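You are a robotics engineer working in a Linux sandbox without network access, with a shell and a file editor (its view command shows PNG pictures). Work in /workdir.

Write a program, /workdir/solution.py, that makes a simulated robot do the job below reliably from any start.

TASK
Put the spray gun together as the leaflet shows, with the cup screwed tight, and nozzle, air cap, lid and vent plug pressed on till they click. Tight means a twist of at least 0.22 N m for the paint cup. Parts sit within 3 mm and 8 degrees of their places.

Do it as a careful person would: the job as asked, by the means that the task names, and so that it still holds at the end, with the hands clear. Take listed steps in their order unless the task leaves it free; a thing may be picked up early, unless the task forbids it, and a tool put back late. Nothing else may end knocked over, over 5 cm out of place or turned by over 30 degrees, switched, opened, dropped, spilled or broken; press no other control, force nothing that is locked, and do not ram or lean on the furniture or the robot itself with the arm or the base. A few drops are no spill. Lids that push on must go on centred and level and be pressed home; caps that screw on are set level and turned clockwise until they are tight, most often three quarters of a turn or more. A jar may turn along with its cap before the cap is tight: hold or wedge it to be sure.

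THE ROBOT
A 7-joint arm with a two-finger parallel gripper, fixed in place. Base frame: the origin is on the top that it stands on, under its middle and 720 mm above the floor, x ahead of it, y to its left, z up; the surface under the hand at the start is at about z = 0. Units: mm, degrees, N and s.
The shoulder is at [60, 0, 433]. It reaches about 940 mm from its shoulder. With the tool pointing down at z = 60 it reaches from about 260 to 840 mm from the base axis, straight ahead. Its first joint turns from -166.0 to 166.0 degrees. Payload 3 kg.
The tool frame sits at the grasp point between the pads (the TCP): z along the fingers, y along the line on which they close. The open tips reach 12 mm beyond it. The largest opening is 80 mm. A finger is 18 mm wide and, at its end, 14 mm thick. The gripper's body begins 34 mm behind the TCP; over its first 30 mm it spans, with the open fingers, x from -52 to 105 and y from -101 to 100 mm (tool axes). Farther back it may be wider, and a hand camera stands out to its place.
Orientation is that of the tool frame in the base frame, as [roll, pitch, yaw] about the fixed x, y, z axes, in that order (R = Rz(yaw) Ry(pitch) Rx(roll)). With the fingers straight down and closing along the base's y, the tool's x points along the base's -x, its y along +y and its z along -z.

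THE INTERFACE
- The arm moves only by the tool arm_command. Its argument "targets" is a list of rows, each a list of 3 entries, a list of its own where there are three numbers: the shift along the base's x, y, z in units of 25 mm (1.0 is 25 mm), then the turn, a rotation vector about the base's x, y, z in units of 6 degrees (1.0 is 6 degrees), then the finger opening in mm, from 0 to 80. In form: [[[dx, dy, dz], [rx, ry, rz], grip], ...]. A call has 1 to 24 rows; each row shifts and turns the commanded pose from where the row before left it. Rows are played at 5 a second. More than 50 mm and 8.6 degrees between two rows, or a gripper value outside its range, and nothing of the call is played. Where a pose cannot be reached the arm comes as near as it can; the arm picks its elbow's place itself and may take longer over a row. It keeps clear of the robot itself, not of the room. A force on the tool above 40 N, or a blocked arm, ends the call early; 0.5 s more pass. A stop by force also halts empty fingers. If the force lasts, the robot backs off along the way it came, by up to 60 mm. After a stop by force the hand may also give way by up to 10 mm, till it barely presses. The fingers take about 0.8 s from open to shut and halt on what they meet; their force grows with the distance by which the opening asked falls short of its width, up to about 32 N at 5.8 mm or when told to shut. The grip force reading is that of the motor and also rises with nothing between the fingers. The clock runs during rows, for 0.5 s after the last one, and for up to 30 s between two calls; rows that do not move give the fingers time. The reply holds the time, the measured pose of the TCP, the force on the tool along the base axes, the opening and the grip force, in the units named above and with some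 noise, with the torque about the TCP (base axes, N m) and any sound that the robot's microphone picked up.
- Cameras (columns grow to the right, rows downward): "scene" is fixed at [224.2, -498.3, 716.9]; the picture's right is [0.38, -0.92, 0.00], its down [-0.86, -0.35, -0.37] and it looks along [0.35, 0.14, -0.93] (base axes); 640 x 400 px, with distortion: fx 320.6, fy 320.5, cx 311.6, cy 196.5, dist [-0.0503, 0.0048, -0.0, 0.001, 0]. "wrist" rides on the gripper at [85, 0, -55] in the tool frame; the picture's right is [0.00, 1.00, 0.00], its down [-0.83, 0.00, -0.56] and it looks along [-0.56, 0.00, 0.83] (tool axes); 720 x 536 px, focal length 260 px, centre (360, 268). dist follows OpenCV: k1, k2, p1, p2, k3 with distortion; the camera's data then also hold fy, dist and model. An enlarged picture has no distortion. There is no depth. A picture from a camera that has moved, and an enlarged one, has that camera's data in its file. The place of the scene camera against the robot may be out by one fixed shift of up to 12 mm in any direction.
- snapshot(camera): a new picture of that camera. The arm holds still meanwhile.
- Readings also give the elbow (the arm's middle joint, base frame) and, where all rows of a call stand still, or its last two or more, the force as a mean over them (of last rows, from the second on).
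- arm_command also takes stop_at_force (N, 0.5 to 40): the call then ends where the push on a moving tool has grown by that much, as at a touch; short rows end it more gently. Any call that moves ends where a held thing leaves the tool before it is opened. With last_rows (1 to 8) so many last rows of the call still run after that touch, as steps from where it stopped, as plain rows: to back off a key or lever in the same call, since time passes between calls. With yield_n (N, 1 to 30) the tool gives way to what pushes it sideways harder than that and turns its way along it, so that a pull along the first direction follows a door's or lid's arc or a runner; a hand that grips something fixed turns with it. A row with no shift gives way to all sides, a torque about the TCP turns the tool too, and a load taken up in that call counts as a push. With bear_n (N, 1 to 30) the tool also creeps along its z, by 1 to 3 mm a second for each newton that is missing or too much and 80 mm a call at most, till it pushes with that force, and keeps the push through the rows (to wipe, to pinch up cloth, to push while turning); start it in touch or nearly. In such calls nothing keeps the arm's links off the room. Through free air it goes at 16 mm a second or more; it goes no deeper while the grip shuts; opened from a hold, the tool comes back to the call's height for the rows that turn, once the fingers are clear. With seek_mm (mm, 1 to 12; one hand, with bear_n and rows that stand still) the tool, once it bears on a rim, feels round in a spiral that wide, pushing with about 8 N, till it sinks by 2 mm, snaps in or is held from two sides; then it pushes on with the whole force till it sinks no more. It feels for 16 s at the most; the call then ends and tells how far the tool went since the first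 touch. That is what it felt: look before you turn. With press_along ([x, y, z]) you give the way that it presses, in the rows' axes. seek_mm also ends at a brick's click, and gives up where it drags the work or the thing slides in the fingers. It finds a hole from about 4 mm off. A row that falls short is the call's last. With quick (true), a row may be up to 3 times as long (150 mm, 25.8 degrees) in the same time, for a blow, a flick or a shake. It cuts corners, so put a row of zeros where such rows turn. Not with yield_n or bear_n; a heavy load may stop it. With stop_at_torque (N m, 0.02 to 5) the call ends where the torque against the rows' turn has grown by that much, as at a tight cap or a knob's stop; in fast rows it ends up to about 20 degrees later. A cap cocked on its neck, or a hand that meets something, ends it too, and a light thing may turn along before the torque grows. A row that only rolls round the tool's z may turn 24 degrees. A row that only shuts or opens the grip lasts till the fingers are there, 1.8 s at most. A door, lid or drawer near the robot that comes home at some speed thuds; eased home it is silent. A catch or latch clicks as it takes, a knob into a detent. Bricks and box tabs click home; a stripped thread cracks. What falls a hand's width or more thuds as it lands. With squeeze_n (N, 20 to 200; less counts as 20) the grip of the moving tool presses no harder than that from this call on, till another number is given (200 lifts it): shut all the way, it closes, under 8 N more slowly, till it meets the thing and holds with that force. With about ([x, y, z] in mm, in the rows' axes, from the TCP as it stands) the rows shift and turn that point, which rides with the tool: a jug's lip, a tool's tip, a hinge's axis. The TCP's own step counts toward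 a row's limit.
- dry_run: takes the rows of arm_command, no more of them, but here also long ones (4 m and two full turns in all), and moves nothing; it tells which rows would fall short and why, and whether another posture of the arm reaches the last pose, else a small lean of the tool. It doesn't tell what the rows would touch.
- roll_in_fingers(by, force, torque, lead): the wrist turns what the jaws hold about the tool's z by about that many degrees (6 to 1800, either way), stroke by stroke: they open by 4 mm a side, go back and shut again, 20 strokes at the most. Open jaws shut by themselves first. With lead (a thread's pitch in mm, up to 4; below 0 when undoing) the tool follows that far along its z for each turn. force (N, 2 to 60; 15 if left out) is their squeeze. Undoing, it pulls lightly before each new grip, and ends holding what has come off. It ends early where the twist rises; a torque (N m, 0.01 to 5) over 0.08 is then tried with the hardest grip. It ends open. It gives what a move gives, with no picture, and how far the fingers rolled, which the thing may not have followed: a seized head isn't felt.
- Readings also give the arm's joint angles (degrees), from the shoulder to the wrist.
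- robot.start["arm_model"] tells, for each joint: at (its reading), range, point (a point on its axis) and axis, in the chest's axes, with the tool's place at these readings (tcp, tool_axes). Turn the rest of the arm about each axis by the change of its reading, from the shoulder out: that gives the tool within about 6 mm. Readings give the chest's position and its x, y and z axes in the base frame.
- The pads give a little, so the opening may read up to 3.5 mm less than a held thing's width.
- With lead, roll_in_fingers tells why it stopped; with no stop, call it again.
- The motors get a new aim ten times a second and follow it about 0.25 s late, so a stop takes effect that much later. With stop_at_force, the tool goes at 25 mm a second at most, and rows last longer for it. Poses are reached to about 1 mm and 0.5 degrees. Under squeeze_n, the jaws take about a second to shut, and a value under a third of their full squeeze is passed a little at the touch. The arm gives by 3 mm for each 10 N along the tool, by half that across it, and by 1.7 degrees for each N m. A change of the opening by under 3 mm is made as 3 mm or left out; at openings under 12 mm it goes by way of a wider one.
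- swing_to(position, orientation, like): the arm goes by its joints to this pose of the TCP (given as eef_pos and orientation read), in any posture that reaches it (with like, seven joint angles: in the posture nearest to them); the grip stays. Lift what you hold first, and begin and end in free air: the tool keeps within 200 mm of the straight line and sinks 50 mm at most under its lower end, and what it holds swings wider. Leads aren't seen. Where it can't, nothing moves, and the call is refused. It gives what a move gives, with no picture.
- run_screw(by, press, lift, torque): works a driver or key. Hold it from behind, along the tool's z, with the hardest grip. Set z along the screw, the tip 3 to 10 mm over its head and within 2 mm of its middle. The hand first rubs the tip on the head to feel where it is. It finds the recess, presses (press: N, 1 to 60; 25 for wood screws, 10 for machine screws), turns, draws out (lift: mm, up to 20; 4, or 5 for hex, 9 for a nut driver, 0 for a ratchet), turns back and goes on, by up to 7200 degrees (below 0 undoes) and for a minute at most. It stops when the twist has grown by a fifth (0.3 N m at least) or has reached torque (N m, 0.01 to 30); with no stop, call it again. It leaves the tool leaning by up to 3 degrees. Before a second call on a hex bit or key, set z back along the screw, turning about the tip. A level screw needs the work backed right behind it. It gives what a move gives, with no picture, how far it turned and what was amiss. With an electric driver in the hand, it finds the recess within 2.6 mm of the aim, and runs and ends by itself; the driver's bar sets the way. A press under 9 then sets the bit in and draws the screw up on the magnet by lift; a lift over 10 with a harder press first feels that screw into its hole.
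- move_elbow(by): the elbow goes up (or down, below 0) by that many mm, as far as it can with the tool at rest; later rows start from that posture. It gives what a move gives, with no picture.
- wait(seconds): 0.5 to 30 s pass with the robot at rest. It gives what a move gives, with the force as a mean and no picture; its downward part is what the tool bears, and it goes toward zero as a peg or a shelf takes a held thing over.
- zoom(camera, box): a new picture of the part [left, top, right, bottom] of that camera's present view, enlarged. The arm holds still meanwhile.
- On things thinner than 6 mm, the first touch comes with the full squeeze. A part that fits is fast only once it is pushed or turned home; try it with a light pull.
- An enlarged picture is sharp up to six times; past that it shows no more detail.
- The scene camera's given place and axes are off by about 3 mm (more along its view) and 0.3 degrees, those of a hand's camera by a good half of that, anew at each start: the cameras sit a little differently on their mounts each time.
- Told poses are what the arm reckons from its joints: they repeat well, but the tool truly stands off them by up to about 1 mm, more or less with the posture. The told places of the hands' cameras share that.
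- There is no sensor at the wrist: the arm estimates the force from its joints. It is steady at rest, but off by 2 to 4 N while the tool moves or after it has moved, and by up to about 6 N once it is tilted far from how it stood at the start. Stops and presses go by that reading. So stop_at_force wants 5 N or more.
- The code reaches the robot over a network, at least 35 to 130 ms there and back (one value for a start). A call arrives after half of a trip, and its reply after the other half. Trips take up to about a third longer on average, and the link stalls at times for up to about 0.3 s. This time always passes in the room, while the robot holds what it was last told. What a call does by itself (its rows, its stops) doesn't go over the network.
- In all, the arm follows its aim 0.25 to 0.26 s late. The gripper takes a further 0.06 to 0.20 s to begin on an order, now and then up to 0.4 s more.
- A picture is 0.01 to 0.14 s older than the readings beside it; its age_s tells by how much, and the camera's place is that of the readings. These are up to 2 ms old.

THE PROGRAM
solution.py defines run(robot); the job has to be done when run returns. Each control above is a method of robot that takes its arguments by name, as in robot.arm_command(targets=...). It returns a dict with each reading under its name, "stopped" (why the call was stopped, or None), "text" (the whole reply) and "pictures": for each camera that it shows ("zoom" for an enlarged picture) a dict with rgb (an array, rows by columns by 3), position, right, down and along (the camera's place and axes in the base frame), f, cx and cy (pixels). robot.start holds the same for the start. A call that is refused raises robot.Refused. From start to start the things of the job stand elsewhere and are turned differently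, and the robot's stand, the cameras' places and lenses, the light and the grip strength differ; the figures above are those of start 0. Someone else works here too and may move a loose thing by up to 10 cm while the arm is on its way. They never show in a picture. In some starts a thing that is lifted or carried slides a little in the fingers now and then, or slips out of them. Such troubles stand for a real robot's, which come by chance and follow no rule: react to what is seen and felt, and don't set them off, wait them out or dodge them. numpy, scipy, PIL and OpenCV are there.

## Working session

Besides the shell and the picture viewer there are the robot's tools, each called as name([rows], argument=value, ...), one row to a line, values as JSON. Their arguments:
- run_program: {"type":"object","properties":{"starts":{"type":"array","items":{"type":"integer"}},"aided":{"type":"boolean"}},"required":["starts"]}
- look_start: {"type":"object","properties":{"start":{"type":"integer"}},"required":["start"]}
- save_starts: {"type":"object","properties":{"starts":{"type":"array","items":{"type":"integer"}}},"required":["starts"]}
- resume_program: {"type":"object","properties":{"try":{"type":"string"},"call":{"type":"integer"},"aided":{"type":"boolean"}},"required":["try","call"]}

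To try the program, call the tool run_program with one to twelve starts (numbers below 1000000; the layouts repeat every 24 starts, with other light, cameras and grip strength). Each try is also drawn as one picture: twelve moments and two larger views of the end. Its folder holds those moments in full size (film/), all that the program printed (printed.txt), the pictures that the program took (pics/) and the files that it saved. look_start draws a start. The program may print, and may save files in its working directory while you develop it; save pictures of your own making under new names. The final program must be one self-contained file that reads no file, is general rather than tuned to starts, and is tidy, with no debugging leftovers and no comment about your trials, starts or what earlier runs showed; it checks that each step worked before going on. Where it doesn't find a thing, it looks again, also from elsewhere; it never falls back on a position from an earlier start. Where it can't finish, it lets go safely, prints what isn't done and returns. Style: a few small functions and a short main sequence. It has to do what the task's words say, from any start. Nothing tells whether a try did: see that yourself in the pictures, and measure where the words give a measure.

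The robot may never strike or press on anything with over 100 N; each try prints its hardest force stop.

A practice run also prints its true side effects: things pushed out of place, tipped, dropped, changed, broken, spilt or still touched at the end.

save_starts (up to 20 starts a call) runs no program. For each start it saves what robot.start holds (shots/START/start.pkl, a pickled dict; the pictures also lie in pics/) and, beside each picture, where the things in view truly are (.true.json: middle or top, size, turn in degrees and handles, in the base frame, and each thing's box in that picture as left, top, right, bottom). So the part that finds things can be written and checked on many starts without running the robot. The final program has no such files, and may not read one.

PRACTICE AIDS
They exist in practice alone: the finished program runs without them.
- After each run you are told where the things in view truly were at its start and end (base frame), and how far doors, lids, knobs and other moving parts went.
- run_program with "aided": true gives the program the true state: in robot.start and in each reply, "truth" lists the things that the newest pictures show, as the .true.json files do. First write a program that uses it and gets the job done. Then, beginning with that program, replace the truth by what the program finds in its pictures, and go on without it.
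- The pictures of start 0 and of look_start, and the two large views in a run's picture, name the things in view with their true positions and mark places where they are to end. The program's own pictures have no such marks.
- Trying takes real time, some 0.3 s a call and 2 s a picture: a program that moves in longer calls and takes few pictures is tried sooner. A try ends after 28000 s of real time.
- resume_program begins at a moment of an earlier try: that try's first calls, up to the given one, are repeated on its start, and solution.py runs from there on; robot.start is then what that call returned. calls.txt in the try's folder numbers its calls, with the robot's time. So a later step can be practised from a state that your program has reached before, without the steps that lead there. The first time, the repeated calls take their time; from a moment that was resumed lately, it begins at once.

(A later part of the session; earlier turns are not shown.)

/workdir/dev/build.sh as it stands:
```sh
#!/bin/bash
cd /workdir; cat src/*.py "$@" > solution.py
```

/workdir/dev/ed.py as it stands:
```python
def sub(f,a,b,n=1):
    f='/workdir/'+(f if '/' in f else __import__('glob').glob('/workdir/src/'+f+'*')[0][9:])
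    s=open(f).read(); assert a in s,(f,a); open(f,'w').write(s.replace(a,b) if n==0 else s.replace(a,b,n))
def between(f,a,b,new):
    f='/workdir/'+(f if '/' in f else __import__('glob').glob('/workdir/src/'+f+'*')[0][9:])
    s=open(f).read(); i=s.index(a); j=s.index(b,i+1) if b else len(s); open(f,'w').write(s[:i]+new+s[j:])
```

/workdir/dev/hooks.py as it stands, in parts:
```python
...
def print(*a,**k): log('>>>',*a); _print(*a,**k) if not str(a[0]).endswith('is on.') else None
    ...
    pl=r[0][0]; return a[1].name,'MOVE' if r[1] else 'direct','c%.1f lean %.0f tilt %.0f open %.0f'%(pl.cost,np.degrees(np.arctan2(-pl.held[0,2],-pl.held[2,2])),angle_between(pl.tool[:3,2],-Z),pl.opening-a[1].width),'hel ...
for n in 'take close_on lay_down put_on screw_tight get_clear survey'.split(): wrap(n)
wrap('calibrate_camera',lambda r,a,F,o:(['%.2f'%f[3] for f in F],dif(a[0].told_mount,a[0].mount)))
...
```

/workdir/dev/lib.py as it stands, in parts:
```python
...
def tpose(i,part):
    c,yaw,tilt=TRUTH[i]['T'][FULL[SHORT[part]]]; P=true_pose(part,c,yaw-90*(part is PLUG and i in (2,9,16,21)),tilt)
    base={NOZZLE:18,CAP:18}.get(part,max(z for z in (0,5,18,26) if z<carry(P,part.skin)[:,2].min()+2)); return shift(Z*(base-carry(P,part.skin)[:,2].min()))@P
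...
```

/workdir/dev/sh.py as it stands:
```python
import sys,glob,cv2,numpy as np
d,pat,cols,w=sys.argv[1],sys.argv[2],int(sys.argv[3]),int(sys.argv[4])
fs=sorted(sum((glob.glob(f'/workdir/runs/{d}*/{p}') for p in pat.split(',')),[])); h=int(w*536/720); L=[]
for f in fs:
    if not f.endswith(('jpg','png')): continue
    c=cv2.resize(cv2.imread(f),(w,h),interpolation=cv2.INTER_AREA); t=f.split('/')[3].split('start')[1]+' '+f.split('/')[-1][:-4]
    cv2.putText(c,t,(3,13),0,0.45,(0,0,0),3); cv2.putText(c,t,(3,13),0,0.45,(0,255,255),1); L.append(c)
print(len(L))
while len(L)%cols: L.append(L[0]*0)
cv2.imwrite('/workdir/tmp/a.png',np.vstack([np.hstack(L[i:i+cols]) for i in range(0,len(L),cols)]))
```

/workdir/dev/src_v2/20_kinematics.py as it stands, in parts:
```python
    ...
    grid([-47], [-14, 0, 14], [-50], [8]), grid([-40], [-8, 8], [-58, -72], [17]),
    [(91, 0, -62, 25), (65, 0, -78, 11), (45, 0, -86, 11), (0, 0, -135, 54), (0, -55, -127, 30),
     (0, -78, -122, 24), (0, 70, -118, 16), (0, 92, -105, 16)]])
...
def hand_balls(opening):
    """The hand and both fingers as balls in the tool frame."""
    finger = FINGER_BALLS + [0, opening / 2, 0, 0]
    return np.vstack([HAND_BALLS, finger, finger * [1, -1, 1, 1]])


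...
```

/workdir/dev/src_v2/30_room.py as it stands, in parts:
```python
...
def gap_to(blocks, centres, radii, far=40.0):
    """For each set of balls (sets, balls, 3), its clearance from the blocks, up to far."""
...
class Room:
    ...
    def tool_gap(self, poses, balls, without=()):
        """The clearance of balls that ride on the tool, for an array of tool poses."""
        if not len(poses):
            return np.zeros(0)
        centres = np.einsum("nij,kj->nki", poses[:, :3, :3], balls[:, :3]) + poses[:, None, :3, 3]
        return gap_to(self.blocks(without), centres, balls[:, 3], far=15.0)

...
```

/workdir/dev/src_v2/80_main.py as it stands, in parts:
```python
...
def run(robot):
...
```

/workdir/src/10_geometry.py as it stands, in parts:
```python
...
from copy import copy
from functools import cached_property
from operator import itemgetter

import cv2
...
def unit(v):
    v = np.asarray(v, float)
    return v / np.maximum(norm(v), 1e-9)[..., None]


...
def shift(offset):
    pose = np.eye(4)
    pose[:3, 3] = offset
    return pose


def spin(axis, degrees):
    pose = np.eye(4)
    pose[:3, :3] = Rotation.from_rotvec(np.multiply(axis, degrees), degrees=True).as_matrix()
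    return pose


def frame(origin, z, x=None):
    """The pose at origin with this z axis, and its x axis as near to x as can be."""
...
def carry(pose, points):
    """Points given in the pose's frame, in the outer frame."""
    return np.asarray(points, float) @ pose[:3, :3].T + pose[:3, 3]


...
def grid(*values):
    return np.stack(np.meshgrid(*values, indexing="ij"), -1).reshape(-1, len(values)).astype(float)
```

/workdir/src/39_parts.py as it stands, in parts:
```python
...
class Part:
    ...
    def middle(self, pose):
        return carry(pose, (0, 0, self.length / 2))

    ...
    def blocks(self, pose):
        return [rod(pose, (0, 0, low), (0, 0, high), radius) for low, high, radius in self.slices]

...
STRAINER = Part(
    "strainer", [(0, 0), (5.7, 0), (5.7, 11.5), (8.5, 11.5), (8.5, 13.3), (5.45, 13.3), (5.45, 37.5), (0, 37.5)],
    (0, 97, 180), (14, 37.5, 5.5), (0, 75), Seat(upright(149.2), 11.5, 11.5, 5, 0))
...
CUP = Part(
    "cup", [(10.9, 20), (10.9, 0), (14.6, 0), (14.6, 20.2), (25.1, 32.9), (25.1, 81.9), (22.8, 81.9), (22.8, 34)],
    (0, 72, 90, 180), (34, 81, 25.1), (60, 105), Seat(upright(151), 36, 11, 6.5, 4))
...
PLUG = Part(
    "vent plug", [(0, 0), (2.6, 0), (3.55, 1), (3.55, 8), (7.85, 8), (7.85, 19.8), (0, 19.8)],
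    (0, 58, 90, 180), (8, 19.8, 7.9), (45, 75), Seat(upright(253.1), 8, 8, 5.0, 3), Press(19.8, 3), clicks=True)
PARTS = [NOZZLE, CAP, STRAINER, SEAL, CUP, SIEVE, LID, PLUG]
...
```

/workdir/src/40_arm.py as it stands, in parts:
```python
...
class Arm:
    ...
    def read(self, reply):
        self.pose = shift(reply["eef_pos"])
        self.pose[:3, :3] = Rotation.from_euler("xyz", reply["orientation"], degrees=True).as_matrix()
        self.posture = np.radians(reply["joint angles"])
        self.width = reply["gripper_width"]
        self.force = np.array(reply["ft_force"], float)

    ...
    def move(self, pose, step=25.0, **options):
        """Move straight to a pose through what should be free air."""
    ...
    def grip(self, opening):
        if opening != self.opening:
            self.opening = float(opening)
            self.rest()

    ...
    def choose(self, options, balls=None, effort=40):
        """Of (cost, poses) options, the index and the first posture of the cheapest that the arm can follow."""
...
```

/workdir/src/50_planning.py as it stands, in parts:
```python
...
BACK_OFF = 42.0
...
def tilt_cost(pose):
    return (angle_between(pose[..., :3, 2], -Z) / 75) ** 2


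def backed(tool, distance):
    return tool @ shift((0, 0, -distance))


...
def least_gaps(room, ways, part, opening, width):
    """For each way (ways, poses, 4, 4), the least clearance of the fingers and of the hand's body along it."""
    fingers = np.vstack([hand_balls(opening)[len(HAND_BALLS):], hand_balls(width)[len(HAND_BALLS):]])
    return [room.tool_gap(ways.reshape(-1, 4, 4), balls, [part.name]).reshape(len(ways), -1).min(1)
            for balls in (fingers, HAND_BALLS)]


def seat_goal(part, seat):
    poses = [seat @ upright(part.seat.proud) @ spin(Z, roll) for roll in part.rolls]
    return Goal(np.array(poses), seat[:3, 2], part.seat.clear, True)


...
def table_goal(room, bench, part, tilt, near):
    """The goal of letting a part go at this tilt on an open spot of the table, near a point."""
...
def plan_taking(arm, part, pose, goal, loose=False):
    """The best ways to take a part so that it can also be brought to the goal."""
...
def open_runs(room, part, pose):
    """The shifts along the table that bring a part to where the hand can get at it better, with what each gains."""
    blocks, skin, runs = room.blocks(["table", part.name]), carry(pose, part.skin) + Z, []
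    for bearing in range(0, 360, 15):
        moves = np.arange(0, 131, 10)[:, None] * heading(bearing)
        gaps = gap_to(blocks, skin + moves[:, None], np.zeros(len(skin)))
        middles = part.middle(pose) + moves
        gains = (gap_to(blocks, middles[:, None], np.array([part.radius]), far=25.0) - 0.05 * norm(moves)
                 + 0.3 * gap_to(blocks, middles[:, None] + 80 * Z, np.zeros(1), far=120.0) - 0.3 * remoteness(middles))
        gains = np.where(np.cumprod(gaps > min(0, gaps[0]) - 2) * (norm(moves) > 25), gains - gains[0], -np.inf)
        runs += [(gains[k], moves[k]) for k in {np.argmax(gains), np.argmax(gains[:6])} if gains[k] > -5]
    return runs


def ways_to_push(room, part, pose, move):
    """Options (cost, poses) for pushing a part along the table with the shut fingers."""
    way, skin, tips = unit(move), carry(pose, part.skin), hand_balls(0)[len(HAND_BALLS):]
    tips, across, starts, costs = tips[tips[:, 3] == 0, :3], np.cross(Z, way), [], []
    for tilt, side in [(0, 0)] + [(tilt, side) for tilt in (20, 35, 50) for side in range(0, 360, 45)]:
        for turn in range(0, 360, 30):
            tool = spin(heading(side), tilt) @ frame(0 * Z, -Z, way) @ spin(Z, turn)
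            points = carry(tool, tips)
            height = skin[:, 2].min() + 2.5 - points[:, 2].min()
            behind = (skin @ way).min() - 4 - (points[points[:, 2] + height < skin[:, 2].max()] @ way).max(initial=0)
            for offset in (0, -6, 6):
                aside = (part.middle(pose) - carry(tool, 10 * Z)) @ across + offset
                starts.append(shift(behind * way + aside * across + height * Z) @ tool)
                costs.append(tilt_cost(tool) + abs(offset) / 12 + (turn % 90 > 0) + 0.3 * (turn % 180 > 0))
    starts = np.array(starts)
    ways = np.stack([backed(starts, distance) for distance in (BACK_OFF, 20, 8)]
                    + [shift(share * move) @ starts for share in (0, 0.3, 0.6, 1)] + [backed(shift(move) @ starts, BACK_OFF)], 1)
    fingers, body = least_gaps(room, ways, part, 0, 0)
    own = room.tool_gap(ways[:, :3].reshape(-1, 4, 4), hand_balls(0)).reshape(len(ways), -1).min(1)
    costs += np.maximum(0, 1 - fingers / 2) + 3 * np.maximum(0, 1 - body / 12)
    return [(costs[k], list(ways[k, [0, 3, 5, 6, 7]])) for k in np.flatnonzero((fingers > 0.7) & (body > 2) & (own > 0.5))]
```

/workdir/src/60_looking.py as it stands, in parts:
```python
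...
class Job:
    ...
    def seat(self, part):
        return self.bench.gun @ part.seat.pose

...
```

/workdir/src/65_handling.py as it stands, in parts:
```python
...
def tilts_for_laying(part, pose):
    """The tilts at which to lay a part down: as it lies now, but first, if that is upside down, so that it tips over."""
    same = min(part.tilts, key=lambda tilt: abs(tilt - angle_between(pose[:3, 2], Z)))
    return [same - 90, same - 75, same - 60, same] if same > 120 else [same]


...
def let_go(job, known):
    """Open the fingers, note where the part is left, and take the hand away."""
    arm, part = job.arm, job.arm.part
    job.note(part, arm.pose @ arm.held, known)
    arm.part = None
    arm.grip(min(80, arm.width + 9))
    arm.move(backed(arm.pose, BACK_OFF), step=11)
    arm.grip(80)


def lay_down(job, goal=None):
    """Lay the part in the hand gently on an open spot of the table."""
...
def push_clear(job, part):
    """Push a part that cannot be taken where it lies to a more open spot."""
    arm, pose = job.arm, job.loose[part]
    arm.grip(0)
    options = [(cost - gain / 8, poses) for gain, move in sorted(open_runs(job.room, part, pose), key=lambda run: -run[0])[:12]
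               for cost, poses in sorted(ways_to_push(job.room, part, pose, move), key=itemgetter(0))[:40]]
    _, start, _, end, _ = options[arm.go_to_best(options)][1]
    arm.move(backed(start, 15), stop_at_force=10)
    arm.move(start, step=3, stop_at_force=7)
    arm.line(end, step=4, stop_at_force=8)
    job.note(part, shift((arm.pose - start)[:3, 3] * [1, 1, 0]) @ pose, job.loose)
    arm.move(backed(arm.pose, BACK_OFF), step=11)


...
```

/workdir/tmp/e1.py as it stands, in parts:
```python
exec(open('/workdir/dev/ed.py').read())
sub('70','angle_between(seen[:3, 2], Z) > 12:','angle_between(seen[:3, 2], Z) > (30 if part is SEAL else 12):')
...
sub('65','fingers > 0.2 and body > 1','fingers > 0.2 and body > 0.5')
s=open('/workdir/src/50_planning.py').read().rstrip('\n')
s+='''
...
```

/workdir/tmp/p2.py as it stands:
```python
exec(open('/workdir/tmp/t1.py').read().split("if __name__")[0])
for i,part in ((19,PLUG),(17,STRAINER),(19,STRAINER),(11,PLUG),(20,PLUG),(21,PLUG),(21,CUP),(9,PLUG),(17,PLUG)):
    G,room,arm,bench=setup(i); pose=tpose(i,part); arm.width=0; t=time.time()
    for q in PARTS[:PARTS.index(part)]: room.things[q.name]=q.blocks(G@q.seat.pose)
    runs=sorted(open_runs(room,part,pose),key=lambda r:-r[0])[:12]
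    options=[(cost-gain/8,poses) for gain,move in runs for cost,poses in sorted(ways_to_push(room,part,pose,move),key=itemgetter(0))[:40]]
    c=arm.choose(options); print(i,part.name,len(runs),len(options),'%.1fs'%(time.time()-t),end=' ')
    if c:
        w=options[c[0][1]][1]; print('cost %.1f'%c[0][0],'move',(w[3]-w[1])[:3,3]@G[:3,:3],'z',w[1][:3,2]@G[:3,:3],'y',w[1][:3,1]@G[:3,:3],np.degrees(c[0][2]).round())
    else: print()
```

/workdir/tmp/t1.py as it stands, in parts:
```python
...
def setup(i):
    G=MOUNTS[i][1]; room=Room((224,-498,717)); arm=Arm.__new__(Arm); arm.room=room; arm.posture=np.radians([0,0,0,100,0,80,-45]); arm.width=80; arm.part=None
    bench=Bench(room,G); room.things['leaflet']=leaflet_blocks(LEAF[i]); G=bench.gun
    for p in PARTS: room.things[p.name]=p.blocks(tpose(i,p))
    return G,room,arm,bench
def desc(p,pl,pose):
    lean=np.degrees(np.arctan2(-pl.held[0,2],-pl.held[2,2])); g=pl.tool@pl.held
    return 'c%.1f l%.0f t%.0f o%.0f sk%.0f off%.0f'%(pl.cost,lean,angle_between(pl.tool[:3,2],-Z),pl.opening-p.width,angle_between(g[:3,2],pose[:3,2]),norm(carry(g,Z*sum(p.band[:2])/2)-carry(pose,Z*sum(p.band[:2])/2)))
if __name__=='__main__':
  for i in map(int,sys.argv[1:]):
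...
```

View /workdir/tmp/a.png

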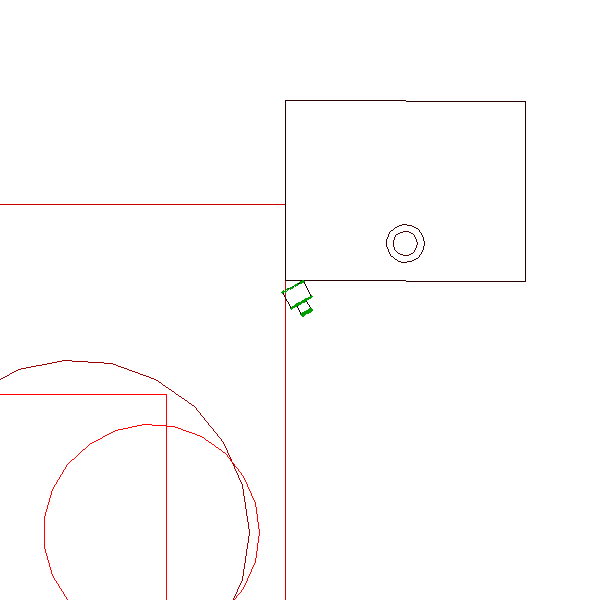

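```bash
cd /workdir; export OMP_NUM_THREADS=1 OPENBLAS_NUM_THREADS=1; cat > tmp/e.py <<'E'
exec(open('/workdir/dev/ed.py').read())
s=open('/workdir/src/50_planning.py').read()
k=s.index('def ways_to_push')
s=s[:k]+'''def ways_to_push(room, part, pose, move):
    """Options (cost, poses) for pushing a part along the table with the shut fingers."""
    way, skin, hand = unit(move), carry(pose, part.skin), hand_balls(0)
    tips, across, starts, costs = hand[hand[:, 3] == 0, :3], np.cross(Z, way), [], []
    level = skin[:, 2].min() + min(8.0, np.ptp(skin[:, 2]) / 2)
    for turn, tilt in grid(range(0, 360, 15), (-25, 0, 20, 35, 45, 52)):
        tool = frame(0 * Z, -Z, way) @ spin(Z, turn) @ spin(Y, tilt)
        points = carry(tool, tips)
        height = level - points[:, 2].min()
        behind = (skin @ way).min() - 3 - (points[points[:, 2] + height < skin[:, 2].max()] @ way).max()
        for offset in (0, -5, 5, -10, 10):
            aside = (part.middle(pose) - carry(tool, 10 * Z)) @ across + offset
            starts.append(shift(behind * way + aside * across + height * Z) @ tool)
            costs.append(tilt_cost(tool) + abs(offset) / 12 + abs(np.sin(np.radians(2 * turn))) + 0.3 * (turn % 180 > 0))
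    free = np.flatnonzero(room.tool_gap(np.array(starts), hand) > 0.7)
    if not len(free):
        return []
    starts, costs = np.array(starts)[free], np.array(costs)[free]
    ways = np.stack([backed(starts, distance) for distance in (BACK_OFF, 20, 8)]
                    + [shift(share * move) @ starts for share in (0, 0.3, 0.6, 1)] + [backed(shift(move) @ starts, BACK_OFF)], 1)
    fingers, body = least_gaps(room, ways, part, 0, 0)
    own = room.tool_gap(ways[:, :3].reshape(-1, 4, 4), hand).reshape(len(ways), -1).min(1)
    costs += np.maximum(0, 1 - fingers / 2) + 3 * np.maximum(0, 1 - body / 12)
    return [(costs[k], list(ways[k, [0, 3, 5, 6, 7]])) for k in np.flatnonzero((fingers > 0.7) & (body > 2) & (own > 0.5))]

'''
open('/workdir/src/50_planning.py','w').write(s)
E
python3 tmp/e.py; python3 tmp/p2.py
```

```text
19 vent plug 12 0 1.1s 
17 strainer 12 0 1.5s 
19 strainer 12 0 1.3s 
11 vent plug 12 30 2.2s cost -3.2 move [-65.22 112.46   0.  ] z [ 0.35 -0.61 -0.71] y [-0.87 -0.5   0.  ] [102.  41. -30. 144. -22.  34. -25.]
20 vent plug 12 146 1.6s cost -4.6 move [-0.21 90.    0.  ] z [ 0.  0. -1.] y [-0.  1.  0.] [ 29.  31.   2. 164.   4. -15.  27.]
21 vent plug 12 110 1.4s cost -4.5 move [  0.13 120.     0.  ] z [-0.   -0.42 -0.91] y [ 1. -0.  0.] [  86.   31.   13.  147.   -7.   27. -165.]
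21 cup 12 1 1.5s cost 4.3 move [48.31 12.89  0.  ] z [ 0.  0. -1.] y [ 0.71 -0.71  0.  ] [ -14.   38.   33.  157. -118.   22.  -93.]
9 vent plug 12 267 3.4s cost -0.4 move [  33.48 -125.62    0.  ] z [ 0.  0. -1.] y [0. 1. 0.] [  64.   75.   13.   54.  -16.   53. -193.]
17 vent plug 12 65 1.6s cost -1.2 move [125.76  32.93   0.  ] z [-0.15  0.55 -0.82] y [0.97 0.25 0.  ] [-112.   29.    8.  160.   13.   25.    3.]
```

```bash
cd /workdir; export OMP_NUM_THREADS=1 OPENBLAS_NUM_THREADS=1; cat > tmp/p3.py <<'E'
exec(open('/workdir/tmp/t1.py').read().split("if __name__")[0])
i,part=19,PLUG
G,room,arm,bench=setup(i); pose=tpose(i,part); arm.width=0
for q in PARTS[:PARTS.index(part)]: room.things[q.name]=q.blocks(G@q.seat.pose)
way=X; skin=carry(pose,part.skin); hand=hand_balls(0); tips=hand[hand[:,3]==0,:3]; across=np.cross(Z,way)
level = skin[:, 2].min() + min(8.0, np.ptp(skin[:, 2]) / 2)
for turn in (0,180):
  for tilt in (-45,-35,-25,20,35,45,52):
    tool = frame(0 * Z, -Z, way) @ spin(Z, turn) @ spin(Y, tilt)
    points = carry(tool, tips); height = level - points[:, 2].min()
    behind = (skin @ way).min() - 3 - (points[points[:, 2] + height < skin[:, 2].max()] @ way).max()
    aside = (part.middle(pose) - carry(tool, 10 * Z)) @ across -10
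    T=shift(behind * way + aside * across + height * Z) @ tool
    g=gap_to(room.blocks(),carry(T,hand[:,:3])[:,None],np.zeros(1))-hand[:,3]
    k=np.argsort(g)[:3]
    print(turn,tilt,T[:3,3],T[:3,2],T[:3,0],[(round(g[j],1),hand[j].tolist()) for j in k])
E
python3 tmp/p3.py
```

```text
0 -45 [142.21 145.    22.7 ] [-0.71  0.   -0.71] [ 0.71  0.   -0.71] [(np.float64(-22.8), [91.0, 0.0, -62.0, 25.0]), (np.float64(-14.0), [0.0, 0.0, -135.0, 54.0]), (np.float64(-12.7), [-47.0, -14.0, -50.0, 8.0])]
0 -35 [140.4  145.    22.84] [-0.57  0.   -0.82] [ 0.82  0.   -0.57] [(np.float64(-24.7), [-40.0, -8.0, -58.0, 17.0]), (np.float64(-24.7), [-40.0, 8.0, -58.0, 17.0]), (np.float64(-18.2), [-47.0, 0.0, -50.0, 8.0])]
0 -25 [138.71 145.    22.53] [-0.42  0.   -0.91] [ 0.91  0.   -0.42] [(np.float64(-26.0), [-40.0, -8.0, -58.0, 17.0]), (np.float64(-26.0), [-40.0, 8.0, -58.0, 17.0]), (np.float64(-21.3), [-47.0, 0.0, -50.0, 8.0])]
0 20 [131.77 145.    22.2 ] [ 0.34  0.   -0.94] [0.94 0.   0.34] [(np.float64(-31.7), [0.0, 80.0, -58.0, 27.0]), (np.float64(-31.7), [0.0, 0.0, -58.0, 27.0]), (np.float64(-31.7), [0.0, -26.666666666666664, -58.0, 27.0])]
0 35 [134.99 145.    22.84] [ 0.57  0.   -0.82] [0.82 0.   0.57] [(np.float64(-36.3), [0.0, 80.0, -84.0, 27.0]), (np.float64(-36.3), [0.0, 53.33333333333334, -84.0, 27.0]), (np.float64(-36.3), [0.0, -53.33333333333333, -84.0, 27.0])]
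0 45 [137.97 145.    22.7 ] [ 0.71  0.   -0.71] [0.71 0.   0.71] [(np.float64(-37.1), [0.0, 80.0, -84.0, 27.0]), (np.float64(-37.1), [0.0, 53.33333333333334, -84.0, 27.0]), (np.float64(-37.1), [0.0, -53.33333333333333, -84.0, 27.0])]
0 52 [136.73 145.    22.33] [ 0.79  0.   -0.62] [0.62 0.   0.79] [(np.float64(-49.6), [0.0, 0.0, -135.0, 54.0]), (np.float64(-38.1), [0.0, 80.0, -58.0, 27.0]), (np.float64(-30.5), [0.0, -55.0, -127.0, 30.0])]
180 -45 [137.97 145.    22.7 ] [ 0.71  0.   -0.71] [-0.71 -0.   -0.71] [(np.float64(-37.1), [0.0, 53.33333333333334, -84.0, 27.0]), (np.float64(-37.1), [0.0, -26.666666666666664, -84.0, 27.0]), (np.float64(-37.1), [0.0, -53.33333333333333, -84.0, 27.0])]
180 -35 [134.99 145.    22.84] [ 0.57  0.   -0.82] [-0.82 -0.   -0.57] [(np.float64(-36.3), [0.0, 53.33333333333334, -84.0, 27.0]), (np.float64(-36.3), [0.0, -26.666666666666664, -84.0, 27.0]), (np.float64(-36.3), [0.0, -53.33333333333333, -84.0, 27.0])]
180 -25 [131.11 145.    22.53] [ 0.42  0.   -0.91] [-0.91 -0.   -0.42] [(np.float64(-30.1), [0.0, -26.666666666666664, -58.0, 27.0]), (np.float64(-30.1), [0.0, 0.0, -58.0, 27.0]), (np.float64(-30.1), [0.0, 53.33333333333334, -58.0, 27.0])]
180 20 [137.93 145.    22.2 ] [-0.34 -0.   -0.94] [-0.94 -0.    0.34] [(np.float64(-18.2), [0.0, 53.33333333333334, -58.0, 27.0]), (np.float64(-18.2), [0.0, -53.33333333333333, -58.0, 27.0]), (np.float64(-18.2), [0.0, 26.66666666666667, -58.0, 27.0])]
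180 35 [140.4  145.    22.84] [-0.57 -0.   -0.82] [-0.82 -0.    0.57] [(np.float64(-14.0), [0.0, 0.0, -135.0, 54.0]), (np.float64(-2.3), [0.0, -26.666666666666664, -58.0, 27.0]), (np.float64(-2.3), [0.0, 53.33333333333334, -58.0, 27.0])]
180 45 [142.21 145.    22.7 ] [-0.71 -0.   -0.71] [-0.71 -0.    0.71] [(np.float64(-14.0), [0.0, 0.0, -135.0, 54.0]), (np.float64(3.1), [-47.0, 14.0, -50.0, 8.0]), (np.float64(3.3), [-9.0, 14.0, 0.0, 0.0])]
180 52 [138.79 145.    22.33] [-0.79 -0.   -0.62] [-0.62 -0.    0.79] [(np.float64(-14.0), [0.0, 0.0, -135.0, 54.0]), (np.float64(0.0), [-40.0, 8.0, -58.0, 17.0]), (np.float64(0.8), [-47.0, 14.0, -50.0, 8.0])]
```

```bash
cd /workdir; export OMP_NUM_THREADS=1 OPENBLAS_NUM_THREADS=1; cat > tmp/e.py <<'E'
exec(open('/workdir/dev/ed.py').read())
sub('50','''for k in {np.argmax(gains), np.argmax(gains[:6])} if gains[k] > -5]
    return runs
''','''for k in {np.argmax(gains[:most]) for most in (4, 7, 14)} if gains[k] > -5]
    return sorted(runs, key=itemgetter(0), reverse=True)
''')
s=open('/workdir/src/50_planning.py').read()
s=s.rstrip('\n')+'''


def plan_pushing(room, part, pose):
    """Options (cost, poses) for the pushes that do a part most good."""
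    runs = ((gain, sorted(ways_to_push(room, part, pose, move), key=itemgetter(0))) for gain, move in open_runs(room, part, pose))
    return [(cost - gain / 8, poses) for gain, ways in islice(filter(itemgetter(1), runs), 10) for cost, poses in ways[:40]]

'''
open('/workdir/src/50_planning.py','w').write(s)
sub('10','from functools import cached_property\n','from functools import cached_property\nfrom itertools import islice\n')
sub('65','''    options = [(cost - gain / 8, poses) for gain, move in sorted(open_runs(job.room, part, pose), key=lambda run: -run[0])[:12]
               for cost, poses in sorted(ways_to_push(job.room, part, pose, move), key=itemgetter(0))[:40]]
''','''    options = plan_pushing(job.room, part, pose)
''')
E
python3 tmp/e.py; cat > tmp/p2.py <<'E'
exec(open('/workdir/tmp/t1.py').read().split("if __name__")[0])
for i,part in ((19,PLUG),(17,STRAINER),(19,STRAINER),(21,CUP)):
    G,room,arm,bench=setup(i); pose=tpose(i,part); arm.width=0
    for q in PARTS[:PARTS.index(part)]: room.things[q.name]=q.blocks(G@q.seat.pose)
    for rep in range(4):
        t=time.time(); arm.width=0
        options=plan_pushing(room,part,pose)
        c=arm.choose(options); print(i,part.name,len(options),'%.1fs'%(time.time()-t),end=' ')
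        if not c: print(); break
        w=options[c[0][1]][1]; print('cost %.1f'%c[0][0],'move',(w[3]-w[1])[:3,3],'z',w[1][:3,2],'y',w[1][:3,1],np.degrees(c[0][2]).round())
        pose=shift((w[3]-w[1])[:3,3])@pose; room.things[part.name]=part.blocks(pose); arm.width=80
        d=plan_taking(arm,part,pose,seat_goal(part,G@part.seat.pose)); m=plan_taking(arm,part,pose,table_goal(room,bench,part,tilts_for_laying(part,pose)[0],pose[:3,3]),True)
        print('   direct',desc(part,d[0],pose) if d else None,'move',desc(part,m[0],pose) if m else None)
        if d or m: break
E
python3 tmp/p2.py
```

```text
19 vent plug 1 2.5s cost 2.1 move [30.  0.  0.] z [-0.71 -0.   -0.71] y [-0.  1.  0.] [  7.  36.  21. 160.  16.  28.  11.]
   direct None move None
19 vent plug 0 2.0s 
17 strainer 0 4.8s 
19 strainer 0 4.3s 
21 cup 81 3.2s cost 1.4 move [25.98 15.    0.  ] z [-0.35  0.61 -0.71] y [0.87 0.5  0.  ] [-53.  55.  35. 163. -16.   6.  55.]
   direct None move c5.9 l60 t30 o30 sk30 off0
```

```bash
cd /workdir; export OMP_NUM_THREADS=1 OPENBLAS_NUM_THREADS=1; cat > tmp/e.py <<'E'
exec(open('/workdir/dev/ed.py').read())
sub('20','''    [(91, 0, -62, 25), (65, 0, -78, 11),''','''    grid([91], [-7, 7], [-62], [20]), [(65, 0, -78, 11),''')
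sub('50','(-25, 0, 20, 35, 45, 52)','(-25, 0, 20, 30, 37, 45, 52)')
E
python3 tmp/e.py; python3 tmp/p2.py; sed -n '/^HAND_BALLS/,/^FINGER/p' src/20*; ls data/19/film | head -20
```

```text
19 vent plug 3 2.9s cost 2.1 move [30.  0.  0.] z [-0.71 -0.   -0.71] y [-0.  1.  0.] [  7.  36.  21. 160.  16.  28.  11.]
   direct None move None
19 vent plug 0 2.1s 
17 strainer 1 5.6s cost 5.4 move [ 21.21 -21.21   0.  ] z [-0.2  -0.76 -0.62] y [-0.97  0.26  0.  ] [ -37.   37.  -10.  150. -127.   50.   11.]
   direct c8.5 l38 t38 o12 sk0 off0 move c9.0 l37 t37 o42 sk0 off15
19 strainer 0 4.1s 
21 cup 85 2.8s cost 1.4 move [25.98 15.    0.  ] z [-0.35  0.61 -0.71] y [0.87 0.5  0.  ] [-53.  55.  35. 163. -16.   6.  55.]
   direct None move c5.9 l60 t30 o30 sk30 off0
HAND_BALLS = np.vstack([
    grid([-16, 0, 16], np.linspace(-96, 96, 15), [-39], [8]),
    grid([0], np.linspace(-80, 80, 7), [-58, -84], [27]),
    grid([-47], [-14, 0, 14], [-50], [8]), grid([-40], [-8, 8], [-58, -72], [17]),
    grid([91], [-7, 7], [-62], [20]), [(65, 0, -78, 11), (45, 0, -86, 11), (0, 0, -135, 54), (0, -55, -127, 30),
     (0, -78, -122, 24), (0, 70, -118, 16), (0, 92, -105, 16)]])
FINGER_BALLS = np.vstack([
00_0s.png
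01_7s.png
02_19s.png
03_26s.png
04_37s.png
05_44s.png
06_55s.png
07_61s.png
08_72s.png
09_79s.png
10_91s.png
11_95s.png
```

```bash
cd /workdir; export OMP_NUM_THREADS=1 OPENBLAS_NUM_THREADS=1; cat > tmp/p3.py <<'E'
exec(open('/workdir/tmp/t1.py').read().split("if __name__")[0])
i,part=19,PLUG
G,room,arm,bench=setup(i); pose=shift(30*X)@tpose(i,part); arm.width=0; room.things[part.name]=part.blocks(pose)
for q in PARTS[:PARTS.index(part)]: room.things[q.name]=q.blocks(G@q.seat.pose)
way=X; skin=carry(pose,part.skin); hand=hand_balls(0); tips=hand[hand[:,3]==0,:3]; across=np.cross(Z,way)
level = skin[:, 2].min() + min(8.0, np.ptp(skin[:, 2]) / 2)
for turn,tilt in ((180,20),(180,30),(180,37),(180,45),(0,-25)):
  for d in (0,15,30,60):
    tool = frame(0 * Z, -Z, way) @ spin(Z, turn) @ spin(Y, tilt)
    points = carry(tool, tips); height = level - points[:, 2].min()
    behind = (skin @ way).min() - 3 - (points[points[:, 2] + height < skin[:, 2].max()] @ way).max()
    aside = (part.middle(pose) - carry(tool, 10 * Z)) @ across -10
    T=shift((behind+d) * way + aside * across + height * Z) @ tool
    g=gap_to(room.blocks([part.name]),carry(T,hand[:,:3])[:,None],np.zeros(1),far=100.)-hand[:,3]
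    k=np.argsort(g)[:3]
    print(turn,tilt,d,T[:3,3],[(round(float(g[j]),1),hand[j].round().tolist()) for j in k])
print([(round(g),m.round().tolist()) for g,m in open_runs(room,part,pose)])
E
python3 tmp/p3.py
```

```text
180 20 0 [167.93 145.    22.2 ] [(-9.4, [91.0, -7.0, -62.0, 20.0]), (-9.4, [91.0, 7.0, -62.0, 20.0]), (5.7, [65.0, 0.0, -78.0, 11.0])]
180 20 15 [182.93 145.    22.2 ] [(-9.4, [91.0, -7.0, -62.0, 20.0]), (-9.4, [91.0, 7.0, -62.0, 20.0]), (5.7, [65.0, 0.0, -78.0, 11.0])]
180 20 30 [197.93 145.    22.2 ] [(-9.4, [91.0, -7.0, -62.0, 20.0]), (-9.4, [91.0, 7.0, -62.0, 20.0]), (7.8, [-9.0, -7.0, 12.0, 0.0])]
180 20 60 [227.93 145.    22.2 ] [(-1.9, [91.0, -7.0, -62.0, 20.0]), (-1.9, [91.0, 7.0, -62.0, 20.0]), (7.8, [-9.0, -7.0, 12.0, 0.0])]
180 30 0 [169.54 145.    22.74] [(0.9, [91.0, -7.0, -62.0, 20.0]), (0.9, [91.0, 7.0, -62.0, 20.0]), (7.8, [-9.0, -7.0, 12.0, 0.0])]
180 30 15 [184.54 145.    22.74] [(0.9, [91.0, -7.0, -62.0, 20.0]), (0.9, [91.0, 7.0, -62.0, 20.0]), (6.4, [-16.0, 41.0, -39.0, 8.0])]
180 30 30 [199.54 145.    22.74] [(1.1, [91.0, -7.0, -62.0, 20.0]), (1.1, [91.0, 7.0, -62.0, 20.0]), (5.5, [-16.0, 41.0, -39.0, 8.0])]
180 30 60 [229.54 145.    22.74] [(7.8, [-9.0, -7.0, 12.0, 0.0]), (7.8, [-9.0, 0.0, 12.0, 0.0]), (7.8, [-9.0, -0.0, 12.0, 0.0])]
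180 37 0 [170.76 145.    22.85] [(6.1, [91.0, -7.0, -62.0, 20.0]), (6.1, [91.0, 7.0, -62.0, 20.0]), (7.8, [-9.0, -7.0, 12.0, 0.0])]
180 37 15 [185.76 145.    22.85] [(1.5, [-16.0, 41.0, -39.0, 8.0]), (1.6, [-16.0, 55.0, -39.0, 8.0]), (6.2, [91.0, -7.0, -62.0, 20.0])]
180 37 30 [200.76 145.    22.85] [(1.6, [-16.0, 41.0, -39.0, 8.0]), (1.7, [-16.0, 55.0, -39.0, 8.0]), (7.2, [0.0, 53.0, -58.0, 27.0])]
180 37 60 [230.76 145.    22.85] [(7.8, [-9.0, -7.0, 12.0, 0.0]), (7.8, [-9.0, 0.0, 12.0, 0.0]), (7.8, [-9.0, -0.0, 12.0, 0.0])]
180 45 0 [172.21 145.    22.7 ] [(3.0, [-47.0, 14.0, -50.0, 8.0]), (3.1, [0.0, 53.0, -58.0, 27.0]), (3.9, [-16.0, 41.0, -39.0, 8.0])]
180 45 15 [187.21 145.    22.7 ] [(-4.0, [-16.0, 41.0, -39.0, 8.0]), (-4.0, [-16.0, 55.0, -39.0, 8.0]), (1.7, [0.0, 53.0, -58.0, 27.0])]
180 45 30 [202.21 145.    22.7 ] [(-1.1, [-16.0, 41.0, -39.0, 8.0]), (-0.9, [-16.0, 55.0, -39.0, 8.0]), (2.6, [0.0, 53.0, -58.0, 27.0])]
180 45 60 [232.21 145.    22.7 ] [(2.9, [-47.0, 14.0, -50.0, 8.0]), (5.7, [-40.0, 8.0, -58.0, 17.0]), (7.1, [-4.0, 15.0, -14.0, 7.0])]
0 -25 0 [168.71 145.    22.53] [(-9.8, [-47.0, -14.0, -50.0, 8.0]), (-9.8, [-47.0, 0.0, -50.0, 8.0]), (-9.8, [-47.0, 14.0, -50.0, 8.0])]
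0 -25 15 [183.71 145.    22.53] [(5.2, [-47.0, -14.0, -50.0, 8.0]), (5.2, [-47.0, 0.0, -50.0, 8.0]), (5.2, [-47.0, 14.0, -50.0, 8.0])]
0 -25 30 [198.71 145.    22.53] [(7.2, [91.0, -7.0, -62.0, 20.0]), (7.8, [9.0, 7.0, 12.0, 0.0]), (7.8, [9.0, -7.0, 12.0, 0.0])]
0 -25 60 [228.71 145.    22.53] [(7.8, [9.0, -14.0, 12.0, 0.0]), (7.8, [9.0, 7.0, 12.0, 0.0]), (7.8, [9.0, -7.0, 12.0, 0.0])]
[(51, [126.0, -34.0, 0.0]), (50, [113.0, -65.0, 0.0]), (46, [92.0, -92.0, 0.0]), (36, [130.0, 0.0, 0.0]), (35, [52.0, -30.0, 0.0]), (32, [65.0, -113.0, 0.0]), (31, [58.0, -16.0, 0.0]), (31, [42.0, -42.0, 0.0]), (25, [21.0, -21.0, 0.0]), (23, [26.0, -15.0, 0.0]), (22, [30.0, -52.0, 0.0]), (21, [15.0, -26.0, 0.0]), (18, [29.0, -8.0, 0.0]), (17, [60.0, 0.0, 0.0]), (16, [8.0, -29.0, 0.0]), (12, [-0.0, -30.0, 0.0]), (11, [30.0, 0.0, 0.0]), (8, [-8.0, -29.0, 0.0]), (5, [-15.0, -26.0, 0.0]), (3, [-21.0, -21.0, 0.0]), (-3, [-26.0, -15.0, 0.0])]
```

```bash
cd /workdir; export OMP_NUM_THREADS=1 OPENBLAS_NUM_THREADS=1; cat > tmp/e.py <<'E'
exec(open('/workdir/dev/ed.py').read())
sub('50','(-25, 0, 20, 30, 37, 45, 52)','(-25, 0, 20, 30, 35, 40, 45, 52)')
sub('50','min(8.0, np.ptp(skin[:, 2]) / 2)','0.6 * min(17.0, part.width, np.ptp(skin[:, 2]))')
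sub('20','''    grid([91], [-7, 7], [-62], [20]), [(65, 0, -78, 11), (45, 0, -86, 11), (0, 0, -135, 54), (0, -55, -127, 30),
     (0, -78, -122, 24), (0, 70, -118, 16), (0, 92, -105, 16)]])''','''    grid([91], [-7, 7], [-62], [20]),
    [(65, 0, -78, 11), (45, 0, -86, 11), (0, 0, -135, 54), (0, -55, -127, 30), (0, -78, -122, 24), (0, 70, -118, 16),
     (0, 92, -105, 16)]])''')
sub('65','''    arm.move(backed(arm.pose, BACK_OFF), step=11)


def look_again''','''    arm.move(backed(arm.pose, BACK_OFF), step=11)
    arm.grip(80)


def look_again''')
E
python3 tmp/e.py; python3 tmp/p2.py; sed -i "s/for n in 'take close_on/for n in 'push_clear take close_on/" dev/hooks.py; dev/build.sh dev/hooks.py
```

```text
19 vent plug 5 2.3s cost 1.8 move [30.  0.  0.] z [-0.71 -0.   -0.71] y [-0.  1.  0.] [  7.  36.  21. 160.  17.  28.  11.]
   direct None move None
19 vent plug 18 2.3s cost -1.8 move [125.57 -33.65   0.  ] z [-0.57 -0.   -0.82] y [-0.  1.  0.] [ 13.  31.  21. 163.  26.  19.   7.]
   direct c4.2 l67 t23 o12 sk0 off0 move c2.0 l67 t23 o12 sk0 off0
17 strainer 0 5.3s 
19 strainer 0 4.2s 
21 cup 99 3.6s cost 1.4 move [25.98 15.    0.  ] z [-0.35  0.61 -0.71] y [0.87 0.5  0.  ] [-55.  55.  35. 163. -21.   7.  59.]
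   direct None move c5.9 l60 t30 o30 sk30 off0
```

```bash
cd /workdir; cat > tmp/e.py <<'E'
exec(open('/workdir/dev/ed.py').read())
sub('65','''    arm.move(backed(arm.pose, BACK_OFF), step=11)
    arm.grip(80)


def look_again''','''    arm.move(backed(arm.pose, BACK_OFF), step=11)


def look_again''')
E
python3 tmp/e.py; dev/build.sh dev/hooks.py
```

```text
(no output)
```

run_program(starts=[19,17,15], aided=true)

```text
start 19: the program ran to its end; ended at 1489 s after 948 calls; force stops 0; side effects: none; picture: runs/030_start19/film.png
truly, at the start (base frame, mm): paint strainer middle [394.0, 242.0, 24.0], turned -92.0 degrees; cup seal middle [230.0, 193.0, 29.0], turned 0.0 degrees; cup sieve middle [722.0, 161.0, 16.0], turned 4.0 degrees; fluid nozzle middle [713.0, 227.0, 28.0], turned 90.0 degrees; air cap middle [790.0, 228.0, 35.0], turned 180.0 degrees; paint cup middle [371.0, 372.0, 24.0], turned 118.0 degrees; cup lid middle [619.0, 174.0, 18.0], turned 30.0 degrees; vent plug middle [159.0, 155.0, 8.0], turned -61.0 degrees
truly, at the end (base frame, mm): cup seal middle [501.0, 249.0, 149.0], turned 0.0 degrees; air cap middle [556.0, 248.0, 125.0], turned 90.0 degrees; paint cup middle [500.0, 248.0, 192.0], turned -35.0 degrees; cup lid middle [500.0, 248.0, 243.0], turned 31.0 degrees; vent plug middle [500.0, 248.0, 263.0], turned 63.0 degrees
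Trouble with the air cap: it is not on the gun.
Trouble with the air cap: it is no longer where it was.
Trouble with the air cap: it was not found.
Trouble with the air cap: it is no longer where it was.
Trouble with the air cap: it is no longer where it was.
Trouble with the air cap: it is not on the gun.
Trouble with the seal: it is not in the fingers.
Trouble with the vent plug: it could not be taken the right way.

start 17: the program ran to its end; ended at 724 s after 429 calls; force stops 0; side effects: none; picture: runs/030_start17/film.png
truly, at the start (base frame, mm): paint strainer middle [210.0, -390.0, 24.0], turned -62.0 degrees; cup seal middle [-3.0, -273.0, 21.0], turned -26.0 degrees; cup sieve middle [288.0, -575.0, 16.0], turned 165.0 degrees; fluid nozzle middle [382.0, -626.0, 28.0], turned 45.0 degrees; air cap middle [437.0, -680.0, 35.0], turned 135.0 degrees; paint cup middle [27.0, -472.0, 24.0], turned -55.0 degrees; cup lid middle [380.0, -493.0, 18.0], turned -31.0 degrees; vent plug middle [78.0, -179.0, 8.0], turned 159.0 degrees
truly, at the end (base frame, mm): cup seal middle [247.0, -461.0, 149.0], turned -28.0 degrees; air cap middle [285.0, -500.0, 125.0], turned -135.0 degrees; paint cup middle [246.0, -461.0, 192.0], turned -76.0 degrees; cup lid middle [246.0, -461.0, 243.0], turned -37.0 degrees; vent plug middle [246.0, -461.0, 263.0], turned 131.0 degrees

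start 15: the program ran to its end; ended at 735 s after 464 calls; force stops 0; side effects: none; picture: runs/030_start15/film.png
truly, at the start (base frame, mm): paint strainer middle [387.0, 149.0, 24.0], turned -13.0 degrees; cup seal middle [191.0, 97.0, 21.0], turned -8.0 degrees; cup sieve middle [576.0, 13.0, 16.0], turned -10.0 degrees; fluid nozzle middle [713.0, 127.0, 28.0], turned 90.0 degrees; air cap middle [790.0, 128.0, 35.0], turned 180.0 degrees; paint cup middle [487.0, 274.0, 24.0], turned -178.0 degrees; cup lid middle [590.0, 265.0, 18.0], turned 15.0 degrees; vent plug middle [493.0, 65.0, 8.0], turned -74.0 degrees; spray gun leaflet middle [426.0, 443.0, 133.0], turned -6.0 degrees
truly, at the end (base frame, mm): cup seal middle [501.0, 148.0, 149.0], turned -3.0 degrees; air cap middle [556.0, 148.0, 125.0], turned -90.0 degrees; paint cup middle [500.0, 148.0, 192.0], turned -153.0 degrees; cup lid middle [500.0, 148.0, 243.0], turned 11.0 degrees; vent plug middle [500.0, 148.0, 263.0], turned -93.0 degrees; spray gun leaflet middle [426.0, 443.0, 133.0], turned -6.0 degrees
Trouble with the cup: it is not in the fingers.
```

```bash
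cd /workdir; cat dev/lg.sh; grep -v "swing\|  carry" runs/030_start19/log.txt | cut -c1-210 | sed -n '/nozzle is on/,/air cap is on/p' | head -120
```

```text
#!/bin/bash
# lg.sh RUNGLOB [grep pattern]
for d in /workdir/runs/$1*; do echo "== $(basename $d)"; grep -v "part_sightings\|   swing \|^ *[0-9]* *[0-9]* *\(survey\|take\|close_on\|put_on\)" $d/log.txt | grep -E "${2:-.}" | sed 's/stopped in row [0-9]*: //; s/; the commanded pose is now the measured one//; s/it sank and bears again, or is held from two sides/SANK/; s/the tool went since the first touch/went/; s/arm_command //; s/the force on the tool changed by as much.*tool got/FSTOP/; s/(the readings are from after the stop)//; s/  */ /g; s/\[ /[/g' | cut -c1-${3:-220}; done
  79   103  >>> The nozzle is on.
  79   103  survey
  79   103  take air cap
  79   103   choose_taking air cap direct c0.3 lean -90 tilt 0 open 12 held [-12.5   0.    3.2] at [289. -18.  35.] 0.9s
  82   108     part_sightings air cap [('0.41/0.42', [279.0, -19.0, 34.0], 93)] 0.5s
  82   108    best_sighting v015_closeaircap 0.5s
  82   108    with_horns ('by 2', 'level 2.0') 0.2s
  82   108   look_before_taking [ 0.62 -0.65 -0.01  2.    0.07  0.07] 0.84 0.85 err [0.45 0.82 0.13] v016_preaircap 2.1s
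  82   108   close_on air cap
  96   124   with_horns ('by 0', 'level -0.2') 0.2s
  96   124  look_in_hand True [ 0.15 -0.24  0.1   0.    0.01 -0.26] 0.81 0.82 w 33.3 err [ 0.9   0.57 -0.12] v017_handaircap 0.9s
  96   124  put_on air cap
 100   130    with_horns ('by 1', 'level 0.8') 0.2s
 100   130   look_in_hand True [ 0.49 -0.01  0.09  1.    0.03  0.49] 0.81 0.82 w 33.3 err [ 1.59  0.43 -0.1 ] v018_handaircap 0.9s
 102   132   look_at_seat [ 0.02  0.13 -0.28] 0.81 v019_seataircap 0.3s
 106   139      . arm_command {'stop_at_force': 8} at [ 55.22  -0.27 129.  ] F [1.5 1.2 0. ] w 33.3 stopped in row 11: the force on the tool changed by as much as was asked; the commanded pose now lies on the r
 107   141      . arm_command {'stop_at_force': 15} at [ 55.22  -0.37 129.2 ] F [ 2.29  1.91 -0.3 ] w 33.3 stopped in row 9: the force on the tool changed by as much as was asked; the commanded pose now lies on
 109   142     look_at_seat [ 0.01  0.08 -0.15] 0.77 v020_seataircap 0.3s
 109   142     with_horns ('by 1', 'level -1.0') 0.2s
 109   142    look_on_gun [-0.08  0.07  5.04] 0.78 col 0.25 HELD tilt 0.1 [ 4.52 -0.55  0.  ] v021_onaircap 1.0s
 109   142   feel_in True 1.0s
 114   147   look_at_seat [ 0.01  0.1  -0.01] 0.72  0.2s
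 114   147   with_horns None 0.2s
 114   147  look_on_gun None 0.52 col 0.37  tilt -1.0 [ 3.53 -1.56 -4.  ] v022_onaircap 0.6s
 114   147  >>> Trouble with the air cap: it is not on the gun.
 114   147  get_clear
 116   149   look_at_seat [-0.    0.07  0.03] 0.70  0.2s
 116   149   with_horns None 0.2s
 116   149  look_on_gun None 0.51 col 0.39  tilt -1.0 [ 3.53 -1.56 -4.  ] v023_onaircap 0.5s
 116   149  survey
 119   152    part_sightings air cap [('0.45/0.47', [72.0, 9.0, 17.0], 90)] 0.4s
 122   156     part_sightings air cap [] 0.3s
 122   156    best_sighting v024_closeaircap 0.3s
 126   161     part_sightings air cap [] 0.1s
 126   161    best_sighting v025_closeaircap 0.1s
 126   161   identify v026_survey ['air cap'] 1.5s
 129   164    part_sightings air cap [('0.59/0.73', [30.0, -48.0, 19.0], 83)] 0.4s
 133   171     part_sightings air cap [('0.35/0.33', [34.0, 61.0, 17.0], 146)] 0.4s
 133   171    best_sighting v027_closeaircap 0.4s
 136   174     part_sightings air cap [] 0.1s
 136   174    best_sighting v028_closeaircap 0.1s
 136   174   identify v029_survey ['air cap'] 1.5s
 139   179    part_sightings air cap [] 0.1s
 139   179   identify v030_survey ['air cap'] 0.1s
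 143   184    part_sightings air cap [] 0.2s
 143   184   identify v031_survey ['air cap'] 0.2s
 147   191    part_sightings air cap [] 0.1s
 147   191   identify v032_survey ['air cap'] 0.1s
 150   195    part_sightings air cap [] 0.1s
 150   195   identify v033_survey ['air cap'] 0.1s
 153   200    part_sightings air cap [] 0.1s
 153   200   identify v034_survey ['air cap'] 0.1s
 156   203    part_sightings air cap [('0.63/0.77', [34.0, -19.0, 24.0], 83), ('0.60/0.72', [34.0, -27.0, 24.0], 83)] 0.7s
 159   207     part_sightings air cap [('0.59/0.65', [38.0, 62.0, 19.0], 84), ('0.54/0.58', [36.0, 26.0, 20.0], 81)] 0.7s
 159   207    best_sighting v035_closeaircap 0.7s
 159   207   identify v036_survey [] 1.6s
 159   207  take air cap
 159   207   choose_taking air cap MOVE c2.0 lean -120 tilt 36 open 12 held [-8.23  0.   -1.55] at [38. 62. 19.] 3.1s
 162   213     part_sightings air cap [] 0.1s
 162   213    best_sighting v037_closeaircap 0.1s
 164   215     part_sightings air cap [] 0.2s
 164   215    best_sighting v038_closeaircap 0.2s
 164   215  >>> Trouble with the air cap: it is no longer where it was.
 164   215  get_clear
 167   219   look_at_seat [ 0.07 -0.31 -0.34] 0.69  0.2s
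 167   219   with_horns None 0.2s
 167   219  look_on_gun None 0.44 col 0.30  tilt -1.0 [ 3.53 -1.56 -4.  ] v039_onaircap 0.5s
 167   219  survey
 170   223    part_sightings air cap [('0.64/0.76', [44.0, 6.0, 18.0], 87)] 0.5s
 173   226     part_sightings air cap [('0.47/0.48', [24.0, -19.0, 23.0], 89)] 0.4s
 173   226    best_sighting v040_closeaircap 0.4s
 177   230     part_sightings air cap [] 0.1s
 177   230    best_sighting v041_closeaircap 0.1s
 177   230   identify v042_survey ['air cap'] 1.4s
 180   233    part_sightings air cap [] 0.1s
 180   233   identify v043_survey ['air cap'] 0.1s
 183   237    part_sightings air cap [] 0.4s
 183   237   identify v044_survey ['air cap'] 0.4s
 186   241    part_sightings air cap [] 0.1s
 186   241   identify v045_survey ['air cap'] 0.1s
 190   248    part_sightings air cap [] 0.1s
 190   248   identify v046_survey ['air cap'] 0.1s
 193   251    part_sightings air cap [] 0.1s
 193   251   identify v047_survey ['air cap'] 0.1s
 196   255    part_sightings air cap [] 0.1s
 196   255   identify v048_survey ['air cap'] 0.1s
 199   259    part_sightings air cap [('0.55/0.68', [21.0, 52.0, 17.0], 90), ('0.53/0.66', [21.0, 52.0, 17.0], 90)] 0.7s
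 203   264     part_sightings air cap [] 0.2s
 203   264    best_sighting v049_closeaircap 0.2s
 207   268     part_sightings air cap [] 0.1s
 207   268    best_sighting v050_closeaircap 0.1s
 210   272     part_sightings air cap [] 0.2s
 210   272    best_sighting v051_closeaircap 0.2s
 213   275     part_sightings air cap [] 0.1s
 213   275    best_sighting v052_closeaircap 0.1s
 213   275   identify v053_survey ['air cap'] 2.3s
 217   280    part_sightings air cap [] 0.1s
 217   280   identify v054_survey ['air cap'] 0.1s
 221   284    part_sightings air cap [] 0.1s
 221   284   identify v055_survey ['air cap'] 0.1s
 225   289    part_sightings air cap [('0.63/0.75', [43.0, -30.0, 18.0], 86), ('0.63/0.74', [43.0, -30.0, 18.0], 86)] 0.7s
 228   292     part_sightings air cap [('0.53/0.58', [16.0, 11.0, 23.0], 88), ('0.47/0.54', [15.0, 47.0, 17.0], 90)] 0.6s
 228   292    best_sighting v056_closeaircap 0.6s
 232   299     part_sightings air cap [] 0.1s
 232   299    best_sighting v057_closeaircap 0.1s
 236   305     part_sightings air cap [('0.56/0.64', [15.0, 11.0, 23.0], 88), ('0.45/0.50', [14.0, 47.0, 17.0], 90)] 0.5s
 236   305    best_sighting v058_closeaircap 0.5s
 240   310     part_sightings air cap [] 0.1s
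 240   310    best_sighting v059_closeaircap 0.1s
 240   310   identify v060_survey ['air cap'] 3.2s
 243   313    part_sightings air cap [] 0.1s
 243   313   identify v061_survey ['air cap'] 0.1s
 248   318    part_sightings air cap [] 0.1s
 248   318   identify v062_survey ['air cap'] 0.1s
 251   322    part_sightings air cap [('0.48/0.50', [75.0, 67.0, 18.0], 89)] 0.3s
 254   326     part_sightings air cap [] 0.1s
 254   326    best_sighting v063_closeaircap 0.1s
 257   329     part_sightings air cap [] 0.1s
 257   329    best_sighting v064_closeaircap 0.1s
 257   329   identify v065_survey ['air cap'] 0.9s
```

```bash
cd /workdir; python3 dev/sh.py 030_start19 'v021*,v022*,v039*,v035*' 2 560
```

```text
4
```

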